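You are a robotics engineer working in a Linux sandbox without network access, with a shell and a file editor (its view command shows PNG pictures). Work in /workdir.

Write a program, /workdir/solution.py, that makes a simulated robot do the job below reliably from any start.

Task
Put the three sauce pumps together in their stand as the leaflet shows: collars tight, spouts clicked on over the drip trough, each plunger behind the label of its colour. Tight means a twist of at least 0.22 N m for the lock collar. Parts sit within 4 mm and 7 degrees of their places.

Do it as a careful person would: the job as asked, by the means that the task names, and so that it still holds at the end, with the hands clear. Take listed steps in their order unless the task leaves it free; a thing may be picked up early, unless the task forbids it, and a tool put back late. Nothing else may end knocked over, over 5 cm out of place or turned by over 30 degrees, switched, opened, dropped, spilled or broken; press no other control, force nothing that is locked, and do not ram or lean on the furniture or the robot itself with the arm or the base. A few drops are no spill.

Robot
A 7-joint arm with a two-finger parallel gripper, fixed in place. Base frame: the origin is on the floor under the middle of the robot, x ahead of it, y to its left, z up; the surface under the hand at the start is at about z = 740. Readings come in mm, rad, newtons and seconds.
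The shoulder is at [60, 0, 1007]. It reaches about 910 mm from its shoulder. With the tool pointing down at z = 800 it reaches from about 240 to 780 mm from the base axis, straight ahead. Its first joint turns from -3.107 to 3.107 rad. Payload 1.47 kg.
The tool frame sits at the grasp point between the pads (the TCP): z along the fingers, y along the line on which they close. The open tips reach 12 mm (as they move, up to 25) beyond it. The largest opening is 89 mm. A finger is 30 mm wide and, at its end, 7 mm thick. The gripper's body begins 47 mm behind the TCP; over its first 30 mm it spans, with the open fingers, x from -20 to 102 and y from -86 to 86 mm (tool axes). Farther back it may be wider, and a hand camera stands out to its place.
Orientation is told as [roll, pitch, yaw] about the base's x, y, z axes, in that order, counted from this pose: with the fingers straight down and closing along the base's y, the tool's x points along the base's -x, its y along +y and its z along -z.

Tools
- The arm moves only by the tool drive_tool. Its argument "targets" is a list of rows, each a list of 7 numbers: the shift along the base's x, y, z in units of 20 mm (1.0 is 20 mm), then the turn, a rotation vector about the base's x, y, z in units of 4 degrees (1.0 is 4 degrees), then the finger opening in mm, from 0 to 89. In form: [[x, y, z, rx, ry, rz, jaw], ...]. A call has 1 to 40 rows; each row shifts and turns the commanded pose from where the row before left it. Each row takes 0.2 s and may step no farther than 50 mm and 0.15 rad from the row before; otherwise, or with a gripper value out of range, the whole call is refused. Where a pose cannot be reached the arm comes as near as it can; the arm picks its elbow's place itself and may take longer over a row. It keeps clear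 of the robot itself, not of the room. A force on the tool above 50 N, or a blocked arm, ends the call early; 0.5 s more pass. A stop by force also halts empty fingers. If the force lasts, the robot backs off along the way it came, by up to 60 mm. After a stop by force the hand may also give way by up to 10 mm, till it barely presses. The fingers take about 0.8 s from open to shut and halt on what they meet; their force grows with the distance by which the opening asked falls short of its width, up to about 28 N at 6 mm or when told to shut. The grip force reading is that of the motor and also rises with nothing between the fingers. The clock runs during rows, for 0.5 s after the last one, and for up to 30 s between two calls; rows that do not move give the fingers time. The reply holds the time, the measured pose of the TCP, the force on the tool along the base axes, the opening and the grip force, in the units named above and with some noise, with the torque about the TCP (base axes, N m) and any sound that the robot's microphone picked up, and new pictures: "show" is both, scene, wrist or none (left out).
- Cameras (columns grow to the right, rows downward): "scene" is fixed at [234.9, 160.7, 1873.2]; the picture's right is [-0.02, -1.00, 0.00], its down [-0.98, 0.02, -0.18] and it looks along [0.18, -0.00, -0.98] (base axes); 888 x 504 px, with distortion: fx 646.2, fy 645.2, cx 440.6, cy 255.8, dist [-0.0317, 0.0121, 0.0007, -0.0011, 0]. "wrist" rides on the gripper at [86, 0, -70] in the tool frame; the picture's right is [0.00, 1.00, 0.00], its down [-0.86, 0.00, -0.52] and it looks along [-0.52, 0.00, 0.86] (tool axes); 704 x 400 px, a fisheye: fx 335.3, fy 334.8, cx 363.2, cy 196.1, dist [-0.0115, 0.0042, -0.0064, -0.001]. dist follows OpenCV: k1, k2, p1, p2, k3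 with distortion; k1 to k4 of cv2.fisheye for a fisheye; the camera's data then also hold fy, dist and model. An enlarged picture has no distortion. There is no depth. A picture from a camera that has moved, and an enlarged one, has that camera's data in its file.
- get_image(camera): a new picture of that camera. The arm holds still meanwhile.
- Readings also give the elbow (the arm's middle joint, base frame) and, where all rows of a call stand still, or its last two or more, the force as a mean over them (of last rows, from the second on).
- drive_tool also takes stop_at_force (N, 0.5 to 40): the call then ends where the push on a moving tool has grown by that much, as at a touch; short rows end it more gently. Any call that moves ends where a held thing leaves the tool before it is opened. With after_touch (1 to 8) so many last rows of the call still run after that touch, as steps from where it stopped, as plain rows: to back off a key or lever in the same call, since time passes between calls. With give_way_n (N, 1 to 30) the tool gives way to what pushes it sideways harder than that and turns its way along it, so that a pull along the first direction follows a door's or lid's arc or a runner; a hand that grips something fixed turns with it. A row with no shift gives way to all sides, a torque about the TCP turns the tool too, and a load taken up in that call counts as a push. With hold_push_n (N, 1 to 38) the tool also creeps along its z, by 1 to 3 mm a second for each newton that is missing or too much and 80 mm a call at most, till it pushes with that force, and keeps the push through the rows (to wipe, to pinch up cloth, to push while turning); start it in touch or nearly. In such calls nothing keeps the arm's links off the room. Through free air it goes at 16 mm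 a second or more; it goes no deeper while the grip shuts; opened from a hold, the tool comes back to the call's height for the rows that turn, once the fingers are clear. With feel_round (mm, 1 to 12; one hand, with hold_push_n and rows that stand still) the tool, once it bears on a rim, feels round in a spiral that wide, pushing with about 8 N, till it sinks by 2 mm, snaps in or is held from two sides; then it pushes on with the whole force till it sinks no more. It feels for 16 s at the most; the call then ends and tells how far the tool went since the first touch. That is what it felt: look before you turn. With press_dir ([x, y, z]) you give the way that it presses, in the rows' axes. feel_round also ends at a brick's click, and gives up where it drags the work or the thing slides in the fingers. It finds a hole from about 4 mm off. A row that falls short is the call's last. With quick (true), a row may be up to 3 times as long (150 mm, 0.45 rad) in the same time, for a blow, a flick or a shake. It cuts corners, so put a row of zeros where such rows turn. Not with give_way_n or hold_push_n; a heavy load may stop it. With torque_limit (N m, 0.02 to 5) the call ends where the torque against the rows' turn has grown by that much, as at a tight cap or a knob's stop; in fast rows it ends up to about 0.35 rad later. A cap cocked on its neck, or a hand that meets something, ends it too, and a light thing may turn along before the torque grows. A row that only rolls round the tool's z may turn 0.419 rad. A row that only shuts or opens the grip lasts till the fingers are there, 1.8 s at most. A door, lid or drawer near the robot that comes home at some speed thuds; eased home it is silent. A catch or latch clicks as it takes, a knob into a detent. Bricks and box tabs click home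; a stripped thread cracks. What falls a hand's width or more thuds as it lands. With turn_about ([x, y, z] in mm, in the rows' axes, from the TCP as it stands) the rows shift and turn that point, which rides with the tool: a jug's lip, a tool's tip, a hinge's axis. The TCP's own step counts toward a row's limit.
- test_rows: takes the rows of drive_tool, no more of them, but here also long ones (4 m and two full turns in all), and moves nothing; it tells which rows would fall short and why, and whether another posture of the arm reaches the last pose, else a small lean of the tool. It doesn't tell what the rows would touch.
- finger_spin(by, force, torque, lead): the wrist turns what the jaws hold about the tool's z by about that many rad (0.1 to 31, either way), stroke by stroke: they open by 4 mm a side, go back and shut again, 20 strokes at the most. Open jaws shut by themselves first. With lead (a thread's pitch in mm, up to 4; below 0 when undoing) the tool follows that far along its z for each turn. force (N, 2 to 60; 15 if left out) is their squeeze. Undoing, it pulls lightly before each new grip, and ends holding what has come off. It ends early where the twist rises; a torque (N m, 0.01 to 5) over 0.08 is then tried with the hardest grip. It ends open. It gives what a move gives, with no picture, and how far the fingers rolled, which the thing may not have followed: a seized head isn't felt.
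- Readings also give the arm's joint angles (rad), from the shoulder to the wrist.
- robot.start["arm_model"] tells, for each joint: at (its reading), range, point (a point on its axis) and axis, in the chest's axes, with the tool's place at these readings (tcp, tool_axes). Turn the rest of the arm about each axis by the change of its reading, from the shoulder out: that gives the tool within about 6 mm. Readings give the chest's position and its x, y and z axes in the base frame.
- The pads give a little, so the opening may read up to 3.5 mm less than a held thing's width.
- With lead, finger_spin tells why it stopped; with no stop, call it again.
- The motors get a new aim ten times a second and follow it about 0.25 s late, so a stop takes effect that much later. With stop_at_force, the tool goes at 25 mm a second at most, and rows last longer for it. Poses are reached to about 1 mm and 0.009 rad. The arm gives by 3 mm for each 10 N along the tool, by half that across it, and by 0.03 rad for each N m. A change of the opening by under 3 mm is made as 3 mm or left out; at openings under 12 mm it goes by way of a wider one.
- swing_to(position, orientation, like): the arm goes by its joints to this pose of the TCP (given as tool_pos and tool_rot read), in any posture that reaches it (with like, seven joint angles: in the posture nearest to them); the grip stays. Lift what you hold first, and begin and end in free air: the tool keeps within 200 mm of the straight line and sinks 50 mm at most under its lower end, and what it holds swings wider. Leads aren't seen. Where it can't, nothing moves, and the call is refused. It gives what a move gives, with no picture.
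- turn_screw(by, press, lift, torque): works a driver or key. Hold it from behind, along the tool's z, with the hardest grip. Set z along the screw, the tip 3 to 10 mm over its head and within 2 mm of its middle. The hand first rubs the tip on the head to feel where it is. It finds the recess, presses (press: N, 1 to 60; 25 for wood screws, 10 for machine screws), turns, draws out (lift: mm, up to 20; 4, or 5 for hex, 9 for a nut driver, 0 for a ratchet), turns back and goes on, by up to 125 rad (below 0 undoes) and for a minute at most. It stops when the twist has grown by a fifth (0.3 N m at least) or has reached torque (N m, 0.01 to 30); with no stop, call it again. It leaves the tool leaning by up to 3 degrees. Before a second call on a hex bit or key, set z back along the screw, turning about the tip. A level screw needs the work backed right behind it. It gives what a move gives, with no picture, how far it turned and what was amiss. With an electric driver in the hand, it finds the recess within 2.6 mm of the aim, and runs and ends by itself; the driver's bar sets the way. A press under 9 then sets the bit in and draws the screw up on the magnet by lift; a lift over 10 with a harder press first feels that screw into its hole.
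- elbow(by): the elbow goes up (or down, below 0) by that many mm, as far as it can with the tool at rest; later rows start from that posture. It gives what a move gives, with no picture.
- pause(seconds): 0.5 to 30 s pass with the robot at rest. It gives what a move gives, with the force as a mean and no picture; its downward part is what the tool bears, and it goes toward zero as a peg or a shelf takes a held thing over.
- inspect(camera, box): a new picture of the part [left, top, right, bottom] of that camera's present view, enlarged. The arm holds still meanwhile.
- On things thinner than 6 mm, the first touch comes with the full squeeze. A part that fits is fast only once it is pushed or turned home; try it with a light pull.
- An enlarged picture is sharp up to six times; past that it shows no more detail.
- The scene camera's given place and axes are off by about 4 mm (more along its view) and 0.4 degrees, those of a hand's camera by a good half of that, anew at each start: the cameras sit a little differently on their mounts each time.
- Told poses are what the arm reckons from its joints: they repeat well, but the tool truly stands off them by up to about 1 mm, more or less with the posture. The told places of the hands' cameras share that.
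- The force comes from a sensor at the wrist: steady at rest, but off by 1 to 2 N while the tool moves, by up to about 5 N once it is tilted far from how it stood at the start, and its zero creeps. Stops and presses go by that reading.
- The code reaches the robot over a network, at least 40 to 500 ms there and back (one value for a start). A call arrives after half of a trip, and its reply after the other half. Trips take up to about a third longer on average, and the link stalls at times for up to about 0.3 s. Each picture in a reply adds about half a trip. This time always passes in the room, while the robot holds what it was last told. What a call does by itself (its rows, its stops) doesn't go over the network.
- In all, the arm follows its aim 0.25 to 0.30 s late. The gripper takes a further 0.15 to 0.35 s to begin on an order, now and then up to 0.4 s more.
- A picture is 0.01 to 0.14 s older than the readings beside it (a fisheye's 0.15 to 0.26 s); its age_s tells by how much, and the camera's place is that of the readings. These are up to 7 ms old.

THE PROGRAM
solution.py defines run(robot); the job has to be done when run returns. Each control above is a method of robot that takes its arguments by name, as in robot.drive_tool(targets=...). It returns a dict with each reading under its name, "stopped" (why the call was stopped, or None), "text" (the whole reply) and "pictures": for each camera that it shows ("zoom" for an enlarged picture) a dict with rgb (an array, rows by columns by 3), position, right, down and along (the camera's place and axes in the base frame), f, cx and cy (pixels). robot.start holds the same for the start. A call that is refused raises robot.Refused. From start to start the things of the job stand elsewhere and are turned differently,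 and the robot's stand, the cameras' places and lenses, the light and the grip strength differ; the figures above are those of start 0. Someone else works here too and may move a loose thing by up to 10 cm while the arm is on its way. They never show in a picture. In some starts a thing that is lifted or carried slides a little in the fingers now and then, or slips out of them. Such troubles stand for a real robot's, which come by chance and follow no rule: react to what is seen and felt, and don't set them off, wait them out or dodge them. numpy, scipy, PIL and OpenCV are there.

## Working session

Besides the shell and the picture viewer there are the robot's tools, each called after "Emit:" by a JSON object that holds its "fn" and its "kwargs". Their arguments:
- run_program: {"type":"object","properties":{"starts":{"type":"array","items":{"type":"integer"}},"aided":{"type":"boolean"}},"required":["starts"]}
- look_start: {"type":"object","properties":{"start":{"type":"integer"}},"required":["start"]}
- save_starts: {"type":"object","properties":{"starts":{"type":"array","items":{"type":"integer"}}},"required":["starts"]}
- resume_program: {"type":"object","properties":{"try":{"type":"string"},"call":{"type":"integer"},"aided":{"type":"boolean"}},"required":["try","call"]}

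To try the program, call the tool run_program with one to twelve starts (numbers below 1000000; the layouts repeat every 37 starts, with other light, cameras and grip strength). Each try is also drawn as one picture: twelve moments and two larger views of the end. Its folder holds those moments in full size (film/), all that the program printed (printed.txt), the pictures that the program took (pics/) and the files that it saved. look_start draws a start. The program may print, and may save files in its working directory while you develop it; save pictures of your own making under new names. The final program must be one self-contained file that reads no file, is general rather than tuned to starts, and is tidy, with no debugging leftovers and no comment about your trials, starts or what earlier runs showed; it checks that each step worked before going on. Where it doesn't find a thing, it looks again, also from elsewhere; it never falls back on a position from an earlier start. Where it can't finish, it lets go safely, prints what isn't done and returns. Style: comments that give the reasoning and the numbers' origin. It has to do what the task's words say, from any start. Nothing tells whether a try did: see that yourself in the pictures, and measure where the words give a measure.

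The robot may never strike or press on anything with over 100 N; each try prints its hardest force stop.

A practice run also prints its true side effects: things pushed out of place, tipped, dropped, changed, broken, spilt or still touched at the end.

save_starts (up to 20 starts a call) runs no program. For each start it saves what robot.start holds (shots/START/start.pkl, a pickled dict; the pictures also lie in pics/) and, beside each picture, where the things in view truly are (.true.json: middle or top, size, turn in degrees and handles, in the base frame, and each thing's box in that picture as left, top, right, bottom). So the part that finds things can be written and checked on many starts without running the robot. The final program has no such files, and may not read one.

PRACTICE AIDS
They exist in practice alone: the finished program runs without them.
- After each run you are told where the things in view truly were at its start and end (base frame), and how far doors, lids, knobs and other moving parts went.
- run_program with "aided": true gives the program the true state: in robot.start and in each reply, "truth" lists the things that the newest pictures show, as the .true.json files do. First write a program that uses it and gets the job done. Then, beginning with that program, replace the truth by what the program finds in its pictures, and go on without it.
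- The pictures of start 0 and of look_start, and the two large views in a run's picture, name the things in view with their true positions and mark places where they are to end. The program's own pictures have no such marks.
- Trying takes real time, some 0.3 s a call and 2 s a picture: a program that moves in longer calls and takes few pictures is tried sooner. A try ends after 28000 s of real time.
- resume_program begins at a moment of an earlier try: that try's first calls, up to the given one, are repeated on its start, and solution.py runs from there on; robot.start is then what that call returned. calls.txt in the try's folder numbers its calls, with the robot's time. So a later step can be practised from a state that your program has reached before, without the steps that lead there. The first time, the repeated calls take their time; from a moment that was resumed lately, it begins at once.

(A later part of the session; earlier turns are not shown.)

```bash
cd /workdir; cat src/30_vision.py src/35_search.py
```

```text
# ---------------------------------------------------------------------------------------------
# Vision: pictures, and the fitting of a shape's edges to them.
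# ---------------------------------------------------------------------------------------------

class View:
    """One picture of the hand camera. `fix` corrects the camera's told place on its mount."""

    def __init__(self, picture, fix, tool=None, jaw=None):
        axes = np.column_stack([picture[k] for k in ("right", "down", "along")])
        self.told = pose(picture["position"], Rotation.from_matrix(axes).as_matrix())
        self.camera = self.told @ fix
        self.tool, self.jaw = tool, jaw
        self.focal = np.array([picture["f"], picture.get("fy", picture["f"])])
        self.centre = np.array([picture["cx"], picture["cy"]]) - 0.5    # to pixel centres
        self.fisheye = np.array(picture["dist"]) if picture.get("model") == "fisheye" else None
        self.rgb = cv2.GaussianBlur(np.asarray(picture["rgb"], np.float32), (0, 0), 0.8)
        self.hand = [] if tool is None else [s.at(tool) for s in hand_solids(jaw)]

    @property
    def eye(self):
        return self.camera[:3, 3]

    def project(self, points, camera=None):
        camera = self.camera if camera is None else camera
        p = (points - camera[:3, 3]) @ camera[:3, :3]
        if self.fisheye is None:
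            return p[..., :2] / np.maximum(p[..., 2:], 1.0) * self.focal + self.centre
        r = norm(p[..., :2], axis=-1, keepdims=True) + 1e-9
        t = np.minimum(np.arctan2(r, p[..., 2:]), 1.3)
        t = t * (1 + sum(k * t ** (2 * i + 2) for i, k in enumerate(self.fisheye)))
        return p[..., :2] / r * t * self.focal + self.centre

    def within(self, pixels, border=4):
        height, width = self.rgb.shape[:2]
        return ((pixels > border) & (pixels < [width - 1 - border, height - 1 - border])).all(-1)

    def shows(self, points, own=(), others=()):
        """Which points are in the picture and not hidden. A part's own solids are shrunk so that
        they spare its edges; the others are grown, as their outlines would pass for its edges."""
        seen = self.within(self.project(points))
        for solids, grow in ((own, -0.7), (self.hand, 1.0), (others, 0.7)):
            for s in solids:
                seen &= ~s.hides(points, self.eye, grow)
        return seen

    def sample(self, image, pixels):
        flat = pixels.astype(np.float32).reshape(-1, pixels.shape[-2], 2)
        values = cv2.remap(image, flat[..., 0], flat[..., 1], cv2.INTER_LINEAR,
                           borderMode=cv2.BORDER_REPLICATE)
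        return values.reshape(pixels.shape[:-1] + image.shape[2:])


class Traces:
    """The edges that a picture has across each visible edge point of a shape, within `reach`."""

    def __init__(self, view, camera, shape, T, reach, others):
        self.view = view
        eye = apply(inv(T), view.eye)
        points, along, signs = shape.edges_from(eye, view.focal[0] / norm(eye - shape.middle) > 1.6)
        world = apply(T, points)
        seen = view.shows(world, shape.at(T), others)
        self.pixels = view.project(world, camera)
        step = view.project(apply(T, points + along), camera) - self.pixels
        self.scale = view.focal[0] / norm(world - view.eye, axis=1)       # pixels in a mm
        seen &= norm(step, axis=1) > 0.25 * self.scale                    # not seen end-on
        self.points, self.pixels, self.scale = points[seen], self.pixels[seen], self.scale[seen]
        self.count = len(self.points)
        if not self.count:
            return
        step, signs = step[seen], signs[seen] * (eye[2] > self.points[:, 2])
        self.normal = unit(step) @ [[0, -1], [1, 0]]
        n = int(np.ceil(reach * np.median(self.scale) / 0.7)) + 3
        across = np.arange(-n, n + 1) * 0.7
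        lines = self.pixels[:, None] + across[:, None] * self.normal[:, None]
        profile = np.mean([view.sample(view.rgb, lines + k * step[:, None])
                           for k in (-0.9, -0.3, 0.3, 0.9)], axis=0)
        slope = (profile[:, 2:] - profile[:, :-2]) / 1.4
        size = norm(slope, axis=-1)
        before, here, after = size[:, :-2], size[:, 1:-1], size[:, 2:]
        peak = (here > before) & (here >= after)
        peak &= signs[:, None] * slope[:, 1:-1].sum(-1) >= 0
        bend = np.minimum(before - 2 * here + after, -1e-9)
        offsets = across[2:-2] + 0.7 * np.clip(0.5 * (before - after) / bend, -0.5, 0.5)
        # As a share of the brightness an edge is as strong on the black lid as on the white jar.
        # Grain gives slopes of about 0.005 a pixel and a plain edge 0.05 or more.
        contrast = here / (profile[:, 2:-2].mean(-1) + 25.0)
        strength = peak * contrast ** 2 / (contrast ** 2 + 0.025 ** 2)
        best = np.argsort(-strength, axis=1)[:, :8]
        self.offsets = np.take_along_axis(offsets, best, 1) / self.scale[:, None]
        self.strength = np.take_along_axis(strength, best, 1)

    def shift(self, T, camera):
        """How far (mm) each point would move across its edge."""
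        moved = self.view.project(apply(T, self.points), camera) - self.pixels
        return (moved * self.normal).sum(1) / self.scale

    def nearest(self, shift, spread):
        """For each point so moved: how far off its likeliest edge lies, and how far to trust it."""
        gaps = self.offsets - shift[:, None]
        spread = np.maximum(spread, 0.8 / self.scale)[:, None]
        trust = self.strength * np.exp(-0.5 * (gaps / spread) ** 2)
        best = np.arange(self.count), trust.argmax(1)
        return gaps[best], trust[best]


def fit(shape, T, views, slack, reach=3.0, others=(), frame=None, sway=0.0, mount=None):
    """Move pose T till the shape's edges lie on those of the pictures; gives (pose, support).

    slack: how far T may be off (3 shifts in mm, 3 turns in degrees) along the axes of `frame`,
    by default the base's axes at the shape's middle. sway: how far (degrees) each picture may be
    off on its own, as the arm's errors differ with its posture. mount: the slack of the camera on
    its mount; the views' cameras are then corrected too. Support is the share of the visible edge
    that the pictures bear out.
    """
    frame = pose(apply(T, shape.middle)) if frame is None else frame
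    local = inv(frame) @ T
    slack = np.vstack([slack, np.zeros(6) if mount is None else mount]
                      + [(0, 0, 0, sway, sway, 0)] * len(views)) * [1, 1, 1, *rad([1] * 3)]
    free = slack > 0
    steps = np.eye(slack.size)[free.ravel()].reshape(-1, *slack.shape)
    prior, v = np.diag(slack[free] ** -2.0), np.zeros(slack.shape)

    def placed(v):
        return frame @ nudge(v[0]) @ local

    def camera(v, k):
        return views[k].camera @ nudge(v[1] + v[2 + k])

    for spreads in ([reach, reach * 0.7, reach * 0.5], [min(reach * 0.4, 1.2), 0.8, 0.6],
                    [0.5, 0.4, 0.3]):
        traces = []
        for k, view in enumerate(views):
            t = Traces(view, camera(v, k), shape, placed(v), 2.2 * spreads[0], others)
            if t.count:
                traces.append((t, np.column_stack([
                    t.shift(placed(v + d * 1e-4), camera(v + d * 1e-4, k)) / 1e-4
                    if d[[0, 1, 2 + k]].any() else np.zeros(t.count) for d in steps])))
        if sum(t.count for t, _ in traces) < 12:
            return T, 0.0
        change = np.zeros(len(steps))
        for spread in np.repeat(spreads, 3):
            H, g = prior, -prior @ (v[free] + change)
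            for t, J in traces:
                gaps, trust = t.nearest(J @ change, spread)
                # Neighbouring points err alike, so a picture counts as 40 measurements of 0.3 mm.
                w = trust * 40.0 / max(t.count, 60) / max(0.3, spread, 0.6 / t.scale.mean()) ** 2
                H, g = H + (J.T * w) @ J, g + (J.T * w) @ gaps
            change += np.linalg.solve(H, g)
        v[free] += change
    if mount is not None:
        for view in views:
            view.camera = view.camera @ nudge(v[1])
    return placed(v), float(np.concatenate([t.nearest(J @ change, 0.6)[1] for t, J in traces]).mean())


# ---------------------------------------------------------------------------------------------
# Finding things: their colours, and a search for their outlines in a picture from above.
# ---------------------------------------------------------------------------------------------

def table_white(views):
    """The table's colour, which tells the light's brightness and cast: it is most of what is
    bright and nearly grey."""
    rgb = np.concatenate([view.rgb[::8, ::8].reshape(-1, 3) for view in views])
    rgb = rgb[(np.ptp(rgb, axis=1) < 0.3 * rgb.max(1)) & (rgb.max(1) < 253)]
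    return np.median(rgb[rgb[:, 1] >= 0.75 * np.percentile(rgb[:, 1], 90)], axis=0)


def has_tone(rgb, tone):
    """For colours relative to the table's. The mats have half as much red as green, and even the
    brown knob has 1.5 times as much red as blue; the lids are a third as bright as the table."""
    r, g, b = np.moveaxis(rgb + 0.04, -1, 0)
    teal, coloured = g > 1.3 * r, r > 1.3 * b
    grey = ~teal & ~coloured
    return {"teal": teal, "coloured": coloured & (r > 0.2),
            "dark": grey & (g < 0.6), "pale": grey & (g > 0.3)}[tone]


def colour_name(rgb):
    """Red has little green or blue, yellow much green and little blue, brown some of both."""
    r, g, b = np.median(rgb, axis=0)
    known = {"red": (0.25, 0.25), "yellow": (0.8, 0.25), "brown": (0.62, 0.5)}
    return min(known, key=lambda name: norm(np.array([g, b]) / r - known[name]))


def total(maps):
    """Sum of maps that go up to 10: 25 of them fit in a byte, which adds up fastest."""
    return sum(functools.reduce(np.add, maps[k:k + 25]).astype(np.float32)
               for k in range(0, len(maps), 25))


class Chart:
    """A picture laid flat on the table, about a point, as maps of edges by direction and of tones.
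    What is higher up looks the same there, only enlarged about the point under the camera."""

    BINS, UNSEEN = 24, 5

    def __init__(self, view, white, centre, radius):
        self.view, self.eye = view, view.eye
        self.cell = max(0.8, (self.eye[2] - TABLE) / view.focal[0])
        ticks = np.arange(-radius, radius, self.cell)
        self.corner, self.size = np.asarray(centre[:2]) - radius, 2 * radius
        grid = np.dstack(np.broadcast_arrays(centre[0] + ticks, centre[1] + ticks[:, None], TABLE))
        pixels = view.project(grid)
        self.coarse = grid[2::5, 2::5]
        rgb = view.sample(view.rgb, pixels)
        self.rgb, log = rgb / white.astype(np.float32), np.log(rgb + 25.0)
        dx, dy = (cv2.Sobel(log, -1, *order, scale=1 / 8) for order in ((1, 0), (0, 1)))
        xx, yy, xy = (dx * dx).sum(2), (dy * dy).sum(2), (dx * dy).sum(2)
        across = 0.5 * np.arctan2(2 * xy, xx - yy)
        across += np.pi * (np.cos(across) * dx.sum(2) + np.sin(across) * dy.sum(2) < 0)
        self.across, self.strength = across, (xx + yy) / (xx + yy + 0.02 ** 2)
        self.leave_out([])

    def leave_out(self, solids):
        """Blank what these known solids cover, so that their edges are not found a second time."""
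        seen = self.view.shows(self.coarse.reshape(-1, 3), others=solids).astype(np.uint8)
        self.seen = cv2.resize(seen.reshape(self.coarse.shape[:2]), self.across.shape) > 0
        self.maps = {}

    def map(self, key):
        """How well each place suits a tone, or an edge (direction, signed or not), from 0 to 10."""
        if key not in self.maps:
            if isinstance(key, str):
                image = has_tone(self.rgb, key)
            else:
                cos = np.cos(self.across - np.float32(key[0] * 2 * np.pi / self.BINS))
                image = self.strength * np.square(np.square(np.maximum(cos, 0) if key[1] else cos)) ** 2
            self.maps[key] = np.where(self.seen, 10.4 * image, self.UNSEEN).astype(np.uint8)
        return self.maps[key]

    def layer(self, key, z, cell, border):
        """That map for things at height z, on a grid of this cell with a border round it."""
        image = self.map(key)
        gain = (self.eye[2] - TABLE) / (self.eye[2] - z)
        if not isinstance(key, str):
            image = cv2.dilate(image, np.ones((1 + 2 * round(0.6 * cell / self.cell),) * 2, np.uint8))
        start = self.eye[:2] + (self.corner - border * cell - self.eye[:2]) * gain - self.corner
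        M = np.column_stack([np.eye(2) * cell * gain, start]) / self.cell
        size = int(self.size / cell) + 2 * border
        return cv2.warpAffine(image, M, (size, size), borderValue=self.UNSEEN,
                              flags=cv2.INTER_LINEAR | cv2.WARP_INVERSE_MAP)

    def search(self, shape, rest, level, most):
        """The likeliest poses of the shape at this rest on a surface at this level, with scores."""
        T = shifted(rest, level * Z)
        above = np.array([0.0, 0.0, 1e5])
        points, along, signs = shape.edges_from(apply(inv(T), above))
        points, along, signs = apply(T, points), along @ T[:3, :3].T, signs * (T[2, 2] > 0.9)
        # An upright edge has no direction of its own when seen from above.
        keep = (np.abs(along[:, 2]) < 0.9) & ~np.any(
            [s.hides(points, above, -0.7) for s in shape.at(T)], axis=0)
        across = np.arctan2(along[:, 1], along[:, 0]) + np.where(signs < 0, -1, 1) * np.pi / 2
        # Take up to 80 points, and more of the rare directions: short ends tell as much as long sides.
        kind = np.round(across * 8 / np.pi).astype(int) % 8
        share = np.cumsum(keep / np.sqrt(np.bincount(kind, keep)[kind] + 1))
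        keep = np.unique(np.searchsorted(share, np.linspace(0.005, 0.995, 80) * share[-1]))
        across = across[keep]
        points = np.vstack([points[keep], apply(T, shape.paint)])
        reach = norm(points[:, :2], axis=1).max()
        cell = np.clip(reach / 35, 1.5, 2.5)
        border, size = int(reach / cell) + 2, int(self.size / cell)
        period = shape.period if abs(T[2, 2]) > 0.9 else 360
        yaws = np.arange(0, max(period, 1), np.degrees(1.6 * cell / reach))
        layers, best, best_yaw = {}, *np.zeros((2, size, size), np.float32)
        heights = (np.round(points[:, 2] / 4) * 4).tolist()
        for yaw in yaws:
            cells = np.round(points @ turn(Z, yaw).T[:, :2] / cell).astype(int) + border
            bins = np.round((across + rad(yaw)) * self.BINS / 2 / np.pi).astype(int)
            keys = [(k % self.BINS, True) if sign else (k % (self.BINS // 2), False)
                    for k, sign in zip(bins.tolist(), signs[keep])] + [shape.tone] * len(shape.paint)
            pieces = []
            for key, (i, j), z in zip(keys, cells.tolist(), heights):
                if (key, z) not in layers:
                    layers[key, z] = self.layer(key, z, cell, border)
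                pieces.append(layers[key, z][j:j + size, i:i + size])
            score = total(pieces[:len(keep)]) * total(pieces[len(keep):])
            best_yaw[score > best] = yaw
            np.maximum(best, score, out=best)
        best /= 100 * len(keep) * len(shape.paint)
        found = []
        while len(found) < most and best.max() > 0.31:
            j, i = np.unravel_index(best.argmax(), best.shape)
            place = (*(self.corner + cell * np.array([i, j])), 0)
            found.append((best[j, i], pose(place, turn(Z, best_yaw[j, i])) @ T))
            cv2.circle(best, (int(i), int(j)), int(max(15, reach / 4) / cell), 0, -1)
        return found
```

```bash
cd /workdir; cat src/40_world.py src/50_arm.py; cat dev/s1.py; cat tmp/lib.py
```

```text
# ---------------------------------------------------------------------------------------------
# What is known to be where.
# ---------------------------------------------------------------------------------------------

FIXTURES = (STAND, TRAY, LEAFLET, BASKET)
COUNTS = {STAND: 1, TRAY: 1, LEAFLET: 1, BASKET: 1,
          JAR: 3, LID: 3, TROUGH: 1, PLUNGER: 3, BARREL: 3, COLLAR: 3, SPOUT: 3}
PLAIN, DOUBTFUL = 0.5, 0.35             # scores of a thing that is plainly, or perhaps, there


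class Thing:
    def __init__(self, shape, T, colour=None):
        self.shape, self.T, self.colour = shape, T, colour
        self.base = self.seat = None    # once put in: the thing that it sits on, and how

    @property
    def name(self):
        return f"{self.colour} {self.shape.name}" if self.colour else self.shape.name

    @property
    def middle(self):
        return apply(self.T, self.shape.middle)

    @property
    def solids(self):
        return self.shape.at(self.T)


class World:
    def __init__(self, views):
        """From pictures of the whole bench: the table is the largest patch of white and teal."""
        self.things, self.white = [], table_white(views)
        ticks = np.arange(-1100, 1100, 10.0)
        grid, votes = spots(ticks, ticks, TABLE), np.zeros(len(ticks) ** 2)
        for view in views:
            seen = view.shows(grid)
            rgb = view.sample(view.rgb, view.project(grid[seen])) / self.white
            votes[seen] += np.where(has_tone(rgb, "teal") | (rgb.min(1) > 0.7), 1, -0.9)
        patches = (votes > 0).reshape(len(ticks), -1).astype(np.uint8)
        labels = cv2.connectedComponents(cv2.morphologyEx(patches, cv2.MORPH_OPEN, None))[1].ravel()
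        self.table = ConvexHull(grid[labels == np.bincount(labels)[1:].argmax() + 1, :2]).equations

    def inside(self, points):
        """How far the points are inside the table's outline."""
        return -(points[..., :2] @ self.table[:, :2].T + self.table[:, 2]).max(-1)

    def of(self, shape):
        return [t for t in self.things if t.shape is shape]

    def solids(self, but=(), near=None, within=0.0):
        return [s for t in self.things if t not in but for s in t.solids
                if near is None or s.distance(near) < within]

    def between(self, views, place, radius, but=()):
        """The solids that may hide something within this radius of the place from these views."""
        rays = np.vstack([np.linspace(place, view.eye, 25) for view in views])
        return [s for s in self.solids(but) if s.distance(rays).min() < radius + 12]

    def colours(self, points, views, others=()):
        """The colours, relative to the table's, at those of the points that the views show."""
        return np.vstack([view.sample(view.rgb, view.project(points))[view.shows(points, (), others)]
                          for view in views]) / self.white

    def judge(self, shape, T, views, shift=5.0, rise=0.7, tilt=2.0, reach=4.0, but=()):
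        """Fit the shape near pose T; gives the pose, and a score by its edges and its colour."""
        middle = apply(T, shape.middle)
        others = self.between(views, middle, shape.radius, but)
        views = [v for v in views if v.shows(apply(T, shape.paint), (), others).mean() > 0.35]
        if not views:
            return T, None
        slack = [shift, shift, rise, tilt, tilt, 5.0]
        T, support = fit(shape, T, views, slack, reach, others, sway=0.2 * (len(views) > 1))
        colours = self.colours(apply(T, shape.paint), views, others)
        return T, support * (has_tone(colours, shape.tone).mean() if len(colours) else 0.0)

    def overlaps(self, shape, T, but=()):
        """Whether the shape would reach into a known thing by more than a fit's error."""
        skin = apply(T, np.vstack([shape.skin, shape.paint]))
        for t in self.things:
            if t not in but and norm(t.middle - skin.mean(0)) < t.shape.radius + shape.radius:
                solids = t.solids[:1] if t.shape is TRAY else t.solids
                if distance(solids, skin).min() < -3.5 and t.shape is not TRAY:
                    return True
                if t.shape is shape and norm(t.middle - apply(T, shape.middle)) < 15:
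                    return True
        return False

    def find(self, shape, charts, rests, least, level=None, tilt=2.0):
        """Search the charts for such things of this shape as are missing, and add the best."""
        missing = COUNTS[shape] - len(self.of(shape))
        if not missing or not rests:
            return
        if level is None:
            level = TABLE if shape in FIXTURES else TABLE + MAT / 2
        views, leads = [chart.view for chart in charts], []
        for chart in charts:
            chart.leave_out([s for t in self.things for s in t.solids
                             if t.shape is not TRAY and t.middle[2] > level - 5])
            leads += [lead for rest in rests for lead in chart.search(shape, rest, level, missing + 3)]
        tried, judged = [], []
        for _, T in sorted(leads, key=lambda lead: -lead[0]):
            ends = apply(T, shape.skin[[0, -1]] if shape.period == 360 else [shape.middle])
            if self.inside(apply(T, shape.middle)) < (-60 if shape is BASKET else 0):
                continue
            if self.overlaps(shape, T) or any(np.abs(ends - e).max() < 5 for e in tried):
                continue
            tried.append(ends)
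            judged.append(self.judge(shape, T, views, tilt=0.3 if shape in FIXTURES else tilt))
            if len(judged) >= 3 * missing + 3:
                break
        for T, score in sorted(judged, key=lambda result: -(result[1] or 0)):
            if DEBUG: print("   ", shape.name, apply(T, shape.middle).round(), T[2, 2].round(2), round(score or 0, 2))
            if missing and (score or 0) > least and not self.overlaps(shape, T):
                colours = self.colours(apply(T, shape.paint), views, self.solids())
                self.things.append(Thing(shape, T, colour_name(colours) if shape is PLUNGER else None))
                missing -= 1

    def take_stock(self, charts):
        """Plain finds come first, as they keep doubtful ones off their edges."""
        for shape in COUNTS:
            self.find(shape, charts, shape.rests[:1], DOUBTFUL if shape in FIXTURES else PLAIN)
        for shape in COUNTS:
            self.find(shape, charts, shape.rests, DOUBTFUL, tilt=5.0)
DEBUG = False

# ---------------------------------------------------------------------------------------------
# The arm: reach, and moves.
# ---------------------------------------------------------------------------------------------

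class Trouble(Exception):
    """A step did not go as it should; the message says how."""


def rodrigues(vectors):
    return Rotation.from_rotvec(vectors).as_matrix()


class Chain:
    """The arm's joints as robot.start describes them, for many poses at a time."""

    def __init__(self, start):
        model = start["arm_model"]
        chest = pose(start["chest position"], np.array(start["chest axes"]).T)
        self.at, self.range = np.array(model["at"]), np.array(model["range"])
        self.points = apply(chest, model["point"])
        self.axes = unit(np.array(model["axis"]) @ chest[:3, :3].T)
        axes = Rotation.from_matrix(np.array(model["tool_axes"]).T).as_matrix()
        self.tool = chest @ pose(model["tcp"], axes)
        self.shoulder = self.points[1]

    def forward(self, q):
        """Tool poses, and each joint's point and axis."""
        T = np.tile(np.eye(4), (len(q), 1, 1))
        points, axes = np.zeros((2, len(q), 7, 3))
        for j, (point, axis) in enumerate(zip(self.points, self.axes)):
            points[:, j], axes[:, j] = T[:, :3, :3] @ point + T[:, :3, 3], T[:, :3, :3] @ axis
            step = np.tile(np.eye(4), (len(q), 1, 1))
            step[:, :3, :3] = rodrigues((q[:, j:j + 1] - self.at[j]) * axis)
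            step[:, :3, 3] = point - step[:, :3, :3] @ point
            T = T @ step
        return T @ self.tool, points, axes

    def split(self, T):
        """A tool pose as the arm feels it: bearing from the shoulder, tilt, and twist.

        At twist 0 the camera points away from the robot and the last joint is in the middle of its
        range; it cannot pass the camera by the robot's side, at 180 degrees."""
        bearing = heading(T[:3, 3] - self.shoulder)
        R = turn(Z, -bearing) @ T[:3, :3]
        tilt = swing(-Z, R[:, 2])
        return bearing, rotvec(tilt), heading(tilt.T @ R[:, 0])

    def join(self, p, tilt, twist):
        bearing = heading(p - self.shoulder)
        return pose(p, turn(Z, bearing) @ turn(tilt) @ turn(Z, twist + 180) @ DOWN)

    def solve(self, poses):
        """Joint angles with the elbow up, whether they will do, and the joints' points."""
        poses = np.array(poses)
        q = np.tile([0, 0.2, 0, 1.9, 0, 1.0, 0], (len(poses), 1))
        for row, T in zip(q, poses):
            bearing, _, twist = self.split(T)
            row[0], row[6] = rad(bearing), -rad(twist)
        free = [0, 1, 3, 4, 5, 6]
        for _ in range(24):
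            T, points, axes = self.forward(q)
            turned = Rotation.from_matrix(poses[:, :3, :3] @ T[:, :3, :3].transpose(0, 2, 1))
            error = np.hstack([poses[:, :3, 3] - T[:, :3, 3], 200 * turned.as_rotvec()])
            J = np.concatenate([np.cross(axes, T[:, None, :3, 3] - points), 200 * axes], 2)[:, free]
            step = np.linalg.solve(J @ J.transpose(0, 2, 1) + 30 * np.eye(6), J @ error[..., None])
            q[:, free] += step[..., 0] / np.maximum(1, np.abs(step).max(1) / 0.4)
        # The margins leave room for corrections; the elbow is straight at about 0.4 rad, and the
        # arm swings its elbow aside when that joint nears its fold.
        fine = (norm(error, axis=1) < 1.5) & (q[:, 3] > 0.65) & (q[:, 3] < 2.85)
        fine &= ((q > self.range[:, 0] + 0.2) & (q < self.range[:, 1] - 0.2)).all(1)
        return q, fine, points


class Arm:
    """Moves the tool and keeps the latest readings."""

    def __init__(self, robot):
        self.robot, self.chain, self.jaw = robot, Chain(robot.start), OPEN
        self.read(robot.start)

    def read(self, reply):
        self.T = pose(reply["tool_pos"], Rotation.from_euler("xyz", reply["tool_rot"]).as_matrix() @ DOWN)
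        self.width, self.force = reply["grip_width"], np.array(reply["force"])
        self.joints, self.elbow = np.array(reply["joint angles"]), np.array(reply["elbow"])
        self.stopped, self.text = reply["stopped"], reply["text"]
        return reply

    @property
    def p(self):
        return self.T[:3, 3]

    def rows(self, poses, stride):
        """Rows through the poses: at most `stride` mm and, within the tool's limit, 7 degrees each."""
        rows, last = [], self.T
        for T in poses:
            shift, spin = T[:3, 3] - last[:3, 3], rotvec(T[:3, :3] @ last[:3, :3].T)
            n = int(max(1, np.ceil(norm(shift) / stride), np.ceil(norm(spin) / rad(7))))
            rows += [[*(shift / n / 20), *(np.degrees(spin) / n / 4), self.jaw]] * n
            last = T
        return [[float(value) for value in row] for row in rows]

    def drive(self, poses, stride=40.0, rest=0, **options):
        """Go through the poses and rest for so many rows; False if the call was stopped."""
        rows = self.rows(poses, stride) + [[0.0] * 6 + [float(self.jaw)]] * rest
        for first in range(0, len(rows), 40):
            self.read(self.robot.drive_tool(targets=rows[first:first + 40], **options))
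            if self.stopped:
                return False
        return True

    def settle(self, T):
        """Poses are reached to about 1 mm; correct what is left by the reading."""
        for _ in range(3):
            if norm(T[:3, 3] - self.p) < 0.25 and norm(rotvec(T[:3, :3] @ self.T[:3, :3].T)) < 0.004:
                break
            self.drive([T], rest=1)

    def grip(self, jaw):
        self.jaw = float(np.clip(jaw, 0, OPEN))
        self.drive([], rest=3)

    def raise_elbow(self):
        """The arm lets its elbow drift aside, which uses up the last joint's range."""
        _, fine, points = self.chain.solve([self.T])
        if fine[0] and norm(points[0, 3] - self.elbow) > 90:
            self.read(self.robot.elbow(by=200))


def run(robot):
    a=Arm(robot)
    def go(p,t1,w1,**k):
        _,t0,w0=a.chain.split(a.T)
        if abs(w0)>120: w0=-np.sign(a.joints[6])*abs(w0) if w0*a.joints[6]>0 and abs(w0)>175 else w0
        p=np.array(p,float);t1=np.array(t1,float)
        n=int(max(1,abs(w1-w0)/6,norm(p-a.p)/45,norm(t1-t0)/.1))+1
        if not a.drive([a.chain.join(a.p+(p-a.p)*s,t0+(t1-t0)*s,w0+(w1-w0)*s) for s in np.arange(1,n+1)/n],stride=48,**k): print('STOP',a.stopped)
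    def pic(box=(167,0,559,392)): robot.inspect(camera='wrist',box=list(box))
    st=[t for t in robot.start['truth'] if t['name']=='sauce stand'] if isinstance(robot.start['truth'],list) else [t for t in robot.start['truth']['things'] if t['name']=='sauce stand']
    b0=a.chain.split(a.T)[0]
    bs=[-50,-22,6,34,62,90]
    if b0>20: bs=bs[::-1]
    for b in bs:
        p=a.chain.shoulder+turn(Z,b)@[542,0,0]; p[2]=1196
        go(p,[0,-rad(31),0],0,rest=1); pic()
    c=np.array(st[0]['centre'])
    for w in (0,100,-100):
        go([c[0],c[1],1000],[0,0,0],w,rest=1); pic()
    print(a.joints)
import sys,glob,json,os,pickle,importlib.util
sys.path.insert(0,'/workdir/tmp')
import numpy as np, cv2
np.set_printoptions(precision=2,suppress=True,linewidth=200)
_src=''.join(open(f).read() for f in sorted(glob.glob('/workdir/src/*.py')))
open('/workdir/tmp/_sol.py','w').write(_src)
import _sol as S
from _sol import *
import vw
from vw import hcat,vcat,load
def draw(view,items,size=None,gamma=1.0,others=()):
    im=np.ascontiguousarray((255*(view.rgb[:,:,::-1]/255)**gamma).astype(np.uint8))
    k=1 if size is None else size/im.shape[1]
    if size: im=cv2.resize(im,None,fx=k,fy=k,interpolation=cv2.INTER_CUBIC if k>1 else cv2.INTER_AREA)
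    for shape,T in items:
        t=Traces(view,view.camera,shape,T,1.5,others)
        if not t.count: continue
        g,tr=t.nearest(np.zeros(t.count),0.6)
        for q,w in zip(t.pixels,tr):
            cv2.circle(im,tuple(int(round(((c+.5)*k-.5)*16)) for c in q),16,(0,255,0) if w>.4 else (0,0,255),-1,cv2.LINE_AA,4)
    return im
def rect(views,T,u,v,ur,vr,s,tick=10,gamma=1,o=(0,0,0)):
    """mean rectified picture in the frame T"""
    ims=[];us=np.arange(ur[0],ur[1],1/s); vs=np.arange(vr[1],vr[0],-1/s)
    P=apply(T,np.array(o,float)+us[None,:,None]*np.array(u,float)+vs[:,None,None]*np.array(v,float))
    acc=0;n=1e-6
    for w in views:
        q=w.project(P); m=w.within(q)[...,None]; acc=acc+m*w.sample(w.rgb,q); n=n+m
    im=np.ascontiguousarray((255*np.clip(acc/n/255,0,1)**gamma).astype(np.uint8)[:,:,::-1])
    ov=im.copy()
    tu=range(int(np.ceil(ur[0]/tick))*tick,int(ur[1])+1,tick); tv=range(int(np.ceil(vr[0]/tick))*tick,int(vr[1])+1,tick)
    for t in tu: x=int(round((t-ur[0])*s)); cv2.line(ov,(x,0),(x,im.shape[0]),(0,255,255),1)
    for t in tv: y=int(round((vr[1]-t)*s)); cv2.line(ov,(0,y),(im.shape[1],y),(0,255,255),1)
    im=cv2.addWeighted(im,.7,ov,.3,0)
    for t in tu: cv2.putText(im,str(t),(int((t-ur[0])*s)+1,12),0,.38,(0,0,255),1)
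    for t in tv: cv2.putText(im,str(t),(0,int((vr[1]-t)*s)-2),0,.38,(0,0,255),1)
    return im
def section(views,T,a,b,zs,out=(0,0,0),width=6,mn=.25):
    """edges crossing the line a-b (xy): for each, position along the line and height where the views agree"""
    a,b=np.array([*a,0.]),np.array([*b,0.]); L=norm(b-a); u=(b-a)/L; n=np.cross(Z,u)
    s=np.arange(0,L,.1); zs=np.arange(*zs,.25); acc=0;cnt=1e-6
    for w in views:
        P=a+s[None,:,None]*u+zs[:,None,None]*Z
        qs=[w.project(apply(T,P+k*n)) for k in np.linspace(-width/2,width/2,7)]
        pr=np.mean([w.sample(np.log(w.rgb+25),q) for q in qs],0); sc=w.focal[0]/norm(apply(T,a)-w.eye)
        g=norm(np.gradient(cv2.GaussianBlur(pr,(0,0),1.5,sigmaY=.01),axis=1),axis=-1)*10/sc; m=w.within(qs[3])
        acc=acc+m*g/(g+.06); cnt=cnt+m
    E=acc/cnt
    from scipy.ndimage import maximum_filter
    pk=(E==maximum_filter(E,(17,9)))&(E>mn)
    ax=np.argmax(np.abs(u))
    return sorted((round(float(a[ax]+s[j]*u[ax]),1),float(zs[i]),round(float(E[i,j]),2)) for i,j in zip(*np.nonzero(pk)))
def views_of(run,sel=None,jaw=89):
    fs=sorted(glob.glob(f'/workdir/runs/{run}/pics/*zoom.png'))
    if sel is not None: fs=fs[sel] if isinstance(sel,slice) else [f for f in fs if int(os.path.basename(f).split('_')[0]) in sel]
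    out=[]
    for f in fs:
        v=View(load(f),np.eye(4)); v.tool=v.told@inv(CAMERA); v.jaw=jaw; v.hand=[s.at(v.tool) for s in hand_solids(jaw)]; out.append(v)
    return out
```

```bash
cd /workdir; cat dev/m1.py; cat tmp/d2.py tmp/c1.py tmp/tr.py; ls runs; ls runs/011_start46 runs/011_start46/pics | head -100
```

```text
def tool(p,head):
    return pose(p,turn(Z,head+180)@DOWN)
def run(robot):
    a=Arm(robot)
    def say(tag): print(tag,'p',a.p.round(1),'w',a.width,'F',a.force,'|',(a.stopped or '')[:60],[l for l in a.text.split('\n') if 'sound' in l or 'heard' in l], flush=True)
    def go(p,head,**k):
        _,t0,w0=a.chain.split(a.T); _,t1,w1=a.chain.split(tool(p,head))
        n=int(max(1,abs(w1-w0)/7,norm(np.array(p)-a.p)/40))+1
        if not a.drive([a.chain.join(a.p+(p-a.p)*s,t0+(t1-t0)*s,w0+(w1-w0)*s) for s in np.arange(1,n+1)/n],**k): say('STOP')
    def dz(d,**k): return a.drive([shifted(a.T,d*Z)],**k)
    def pic(box=(167,4,559,396)): robot.inspect(camera='wrist',box=list(box))
    def pick(xy,ztip,head,w,name):
        z=ztip+tip(w)
        a.jaw=min(89,w+22); go(np.array([*a.p[:2],1050]),heading(a.T[:3,0])); go(np.array([*xy,1050]),head,rest=1)
        go(np.array([*xy,z+50]),head,rest=1); pic()
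        go(np.array([*xy,z]),head,stride=15,rest=1); say(name+' at')
        a.grip(0); say(name+' grip')
        dz(25,stride=10,rest=2); say(name+' lifted')
        go(np.array([*xy,1050]),head,rest=2); pic()
        return z
    def hover(xy,z,head,name):
        go(np.array([*xy,1050]),head,rest=1); go(np.array([*xy,z]),head,rest=2); a.settle(tool([*xy,z],head)); say(name+' hover'); pic()
    def leave(w,name):
        a.grip(w+14); say(name+' open'); dz(50,stride=15,rest=2); pic()
    z=pick((505,285),828,0,56,'jar')
    hover((475,65),z+42,0,'jar'); dz(-55,stop_at_force=6); say('jar down'); leave(56,'jar')
    z=pick((355,285),756.5,0,60,'lid')
    hover((475,65),z+120,0,'lid'); dz(-30,stop_at_force=6); say('lid down'); leave(60,'lid')
    z=pick((552,-233),866,0,24,'barrel')
    hover((493,65),z+138,0,'barrel'); dz(-135,stop_at_force=6); say('barrel down'); leave(24,'barrel')
    z=pick((317,-295),752,90,46,'collar')
    hover((493,65),z+152,0,'collar'); dz(-40,stop_at_force=4); say('collar down'); pic()
    for k in range(3):
        a.read(robot.finger_spin(by=12,force=15,torque=0.3,lead=2.5)); say('spin'); print(a.text)
        if a.stopped: break
    a.jaw=a.width
    dz(50,stride=15,rest=2); pic()
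    z=pick((443,-295),756,0,20,'spout')
    hover((435,65),z+135,0,'spout'); dz(-30,stop_at_force=4); say('spout down'); pic()
    for f in (8,8,8):
        dz(-10,stop_at_force=f); say('push'); print(a.text[-300:])
    leave(20,'spout')
    z=pick((498,-233),826,0,33,'plunger')
    hover((493,65),z+152,0,'plunger'); dz(-70,stop_at_force=4); say('plunger down'); pic()
    for f in (4,4,4):
        dz(-10,stop_at_force=f); say('push'); print(a.text[-300:])
    leave(33,'plunger')
    for h in (0,60,120):
        go(np.array([475,65,1000.])-turn(Z,h)@[0,0,0],h,rest=2); pic()
from lib import *
import time,re
from tr import things
def check(W,start):
    names={'sauce stand':STAND,'sauce jar':JAR,'pump lid':LID,'pump barrel':BARREL,'drip trough':TROUGH,'lock collar':COLLAR,'pump spout':SPOUT}
    out=[]
    for t in things(start%37):
        sh=names.get(t['name'],PLUNGER if 'plunger' in t['name'] else None)
        if sh is None: continue
        c=[x for x in W.of(sh) if sh is not PLUNGER or x.name==t['name']]
        if not c: out.append(t['name']+' MISSING'); continue
        x=min(c,key=lambda x:norm(x.middle-t['centre'])); d=x.middle-t['centre']
        dy=wrap(heading(x.T[:3,0])-t['yaw']-90) if sh.period==360 else 0
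        if norm(d[:2])>4 or abs(d[2])>6 or abs(dy)>3: out.append(f"{x.name} {d.round()} {dy:.0f}")
    return out
if __name__=='__main__':
  S.DEBUG=len(sys.argv)==2
  for run in sys.argv[1:]:
    V=views_of(run,slice(0,6)); fx=np.load(f'tmp/fix_{run}.npy')
    for v in V: v.camera=v.told@fx
    W=World(V)
    t=time.time(); C=[Chart(v,W.white,v.eye,440) for v in V if W.inside(v.eye)>-120]; W.take_stock(C)
    print(run,'%.0fs'%(time.time()-t),{k.name:len(W.of(k)) for k in COUNTS if len(W.of(k))!=COUNTS[k]},check(W,int(run.split('start')[1])))
    pickle.dump([(t.shape.name,t.T,t.colour) for t in W.things],open(f'tmp/world_{run}.pkl','wb'))
    cv2.imwrite(f'tmp/w_{run}.png',hcat([draw(v,[(t.shape,t.T) for t in W.things],600) for v in V if v.shows(np.array([t.middle for t in W.things])).sum()>5][:4]))
import resource; print(resource.getrusage(0).ru_maxrss//1024,'MB')
from lib import *
from tr import things
import time
for st in (1,3,4,16,19,22):
    run=f'012_start{st}'
    V=views_of(run,slice(6,9)); t=[t for t in things(st) if t['name']=='sauce stand'][0]
    T=pose((*t['centre'][:2],740),turn(Z,t['yaw']+90))
    T0=T; t0=time.time()
    for k in range(1):
        T,sup=fit(STAND,T,V,[4,4,1.0,.2,.2,2],3,mount=[2.5,2.5,5,.3,.3,.3])
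    fx=inv(V[0].told)@V[0].camera
    print(st,'sup %.2f'%sup,'dT',(T[:3,3]-T0[:3,3]).round(1),'fix',fx[:3,3].round(1),np.degrees(rotvec(fx[:3,:3])).round(2),'%.1fs'%(time.time()-t0))
    np.save(f'tmp/fix_{run}.npy',fx)
    if 0:
        S_=views_of(run,slice(0,6))
        for v in S_: v.camera=v.told@fx
        Tt=pose((537,141,740),turn(Z,45))
        cv2.imwrite('tmp/m1.png',hcat([rect([S_[2]],Tt,(0,-1,0),X,(-150,150),(-165,165),3,10,1,(0,0,8)),rect([S_[3]],Tt,(0,-1,0),X,(-150,150),(-165,165),3,10,1,(0,0,8))]))
import json,pickle,numpy as np
def things(i):
    out=[]
    for c in ('scene','wrist'):
        for t in json.load(open(f'shots/{i}/pics/000_{c}.true.json'))['things']:
            if not any(t['name']==o['name'] and t['centre']==o['centre'] for o in out): out.append(t)
    return out
if __name__=='__main__':
  for i in range(37):
    T=things(i); d=pickle.load(open(f'shots/{i}/start.pkl','rb'))
    s=d['pictures']['scene']; w=d['pictures']['wrist']
    tr=[t for t in T if t['name']=='drip trough']
    st=[t for t in T if t['name']=='sauce stand']
    print(i,'tool',d['tool_pos'],'chest',d['chest position'][2],'cam',s['position'],round(s['f']),s['rgb'].shape[:2],s['model'],'w',round(w['f']),w['rgb'].shape[:2],w['model'][:4],'tr',tr and (tr[0]['centre'],tr[0]['yaw']),'st',st and (st[0]['centre'],st[0]['yaw']))
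002_start1
004_start24
005_start0
006_start0
007_start0
008_start0
009_start9
010_start9
011_start46
012_start1
012_start16
012_start19
012_start22
012_start3
012_start4
runs/011_start46:
calls.txt
film
film.png
pics
printed.txt
solution.py

runs/011_start46/pics:
000_scene.json
000_scene.png
000_wrist.json
000_wrist.png
005_zoom.json
005_zoom.png
011_zoom.json
011_zoom.png
018_zoom.json
018_zoom.png
023_zoom.json
023_zoom.png
028_zoom.json
028_zoom.png
035_zoom.json
035_zoom.png
042_zoom.json
042_zoom.png
047_zoom.json
047_zoom.png
052_zoom.json
052_zoom.png
058_zoom.json
058_zoom.png
065_zoom.json
065_zoom.png
070_zoom.json
070_zoom.png
075_zoom.json
075_zoom.png
081_zoom.json
081_zoom.png
088_zoom.json
088_zoom.png
091_zoom.json
091_zoom.png
097_zoom.json
097_zoom.png
101_zoom.json
101_zoom.png
107_zoom.json
107_zoom.png
114_zoom.json
114_zoom.png
116_zoom.json
116_zoom.png
122_zoom.json
122_zoom.png
127_zoom.json
127_zoom.png
132_zoom.json
132_zoom.png
139_zoom.json
139_zoom.png
141_zoom.json
141_zoom.png
148_zoom.json
148_zoom.png
150_zoom.json
150_zoom.png
152_zoom.json
152_zoom.png
154_zoom.json
154_zoom.png
```

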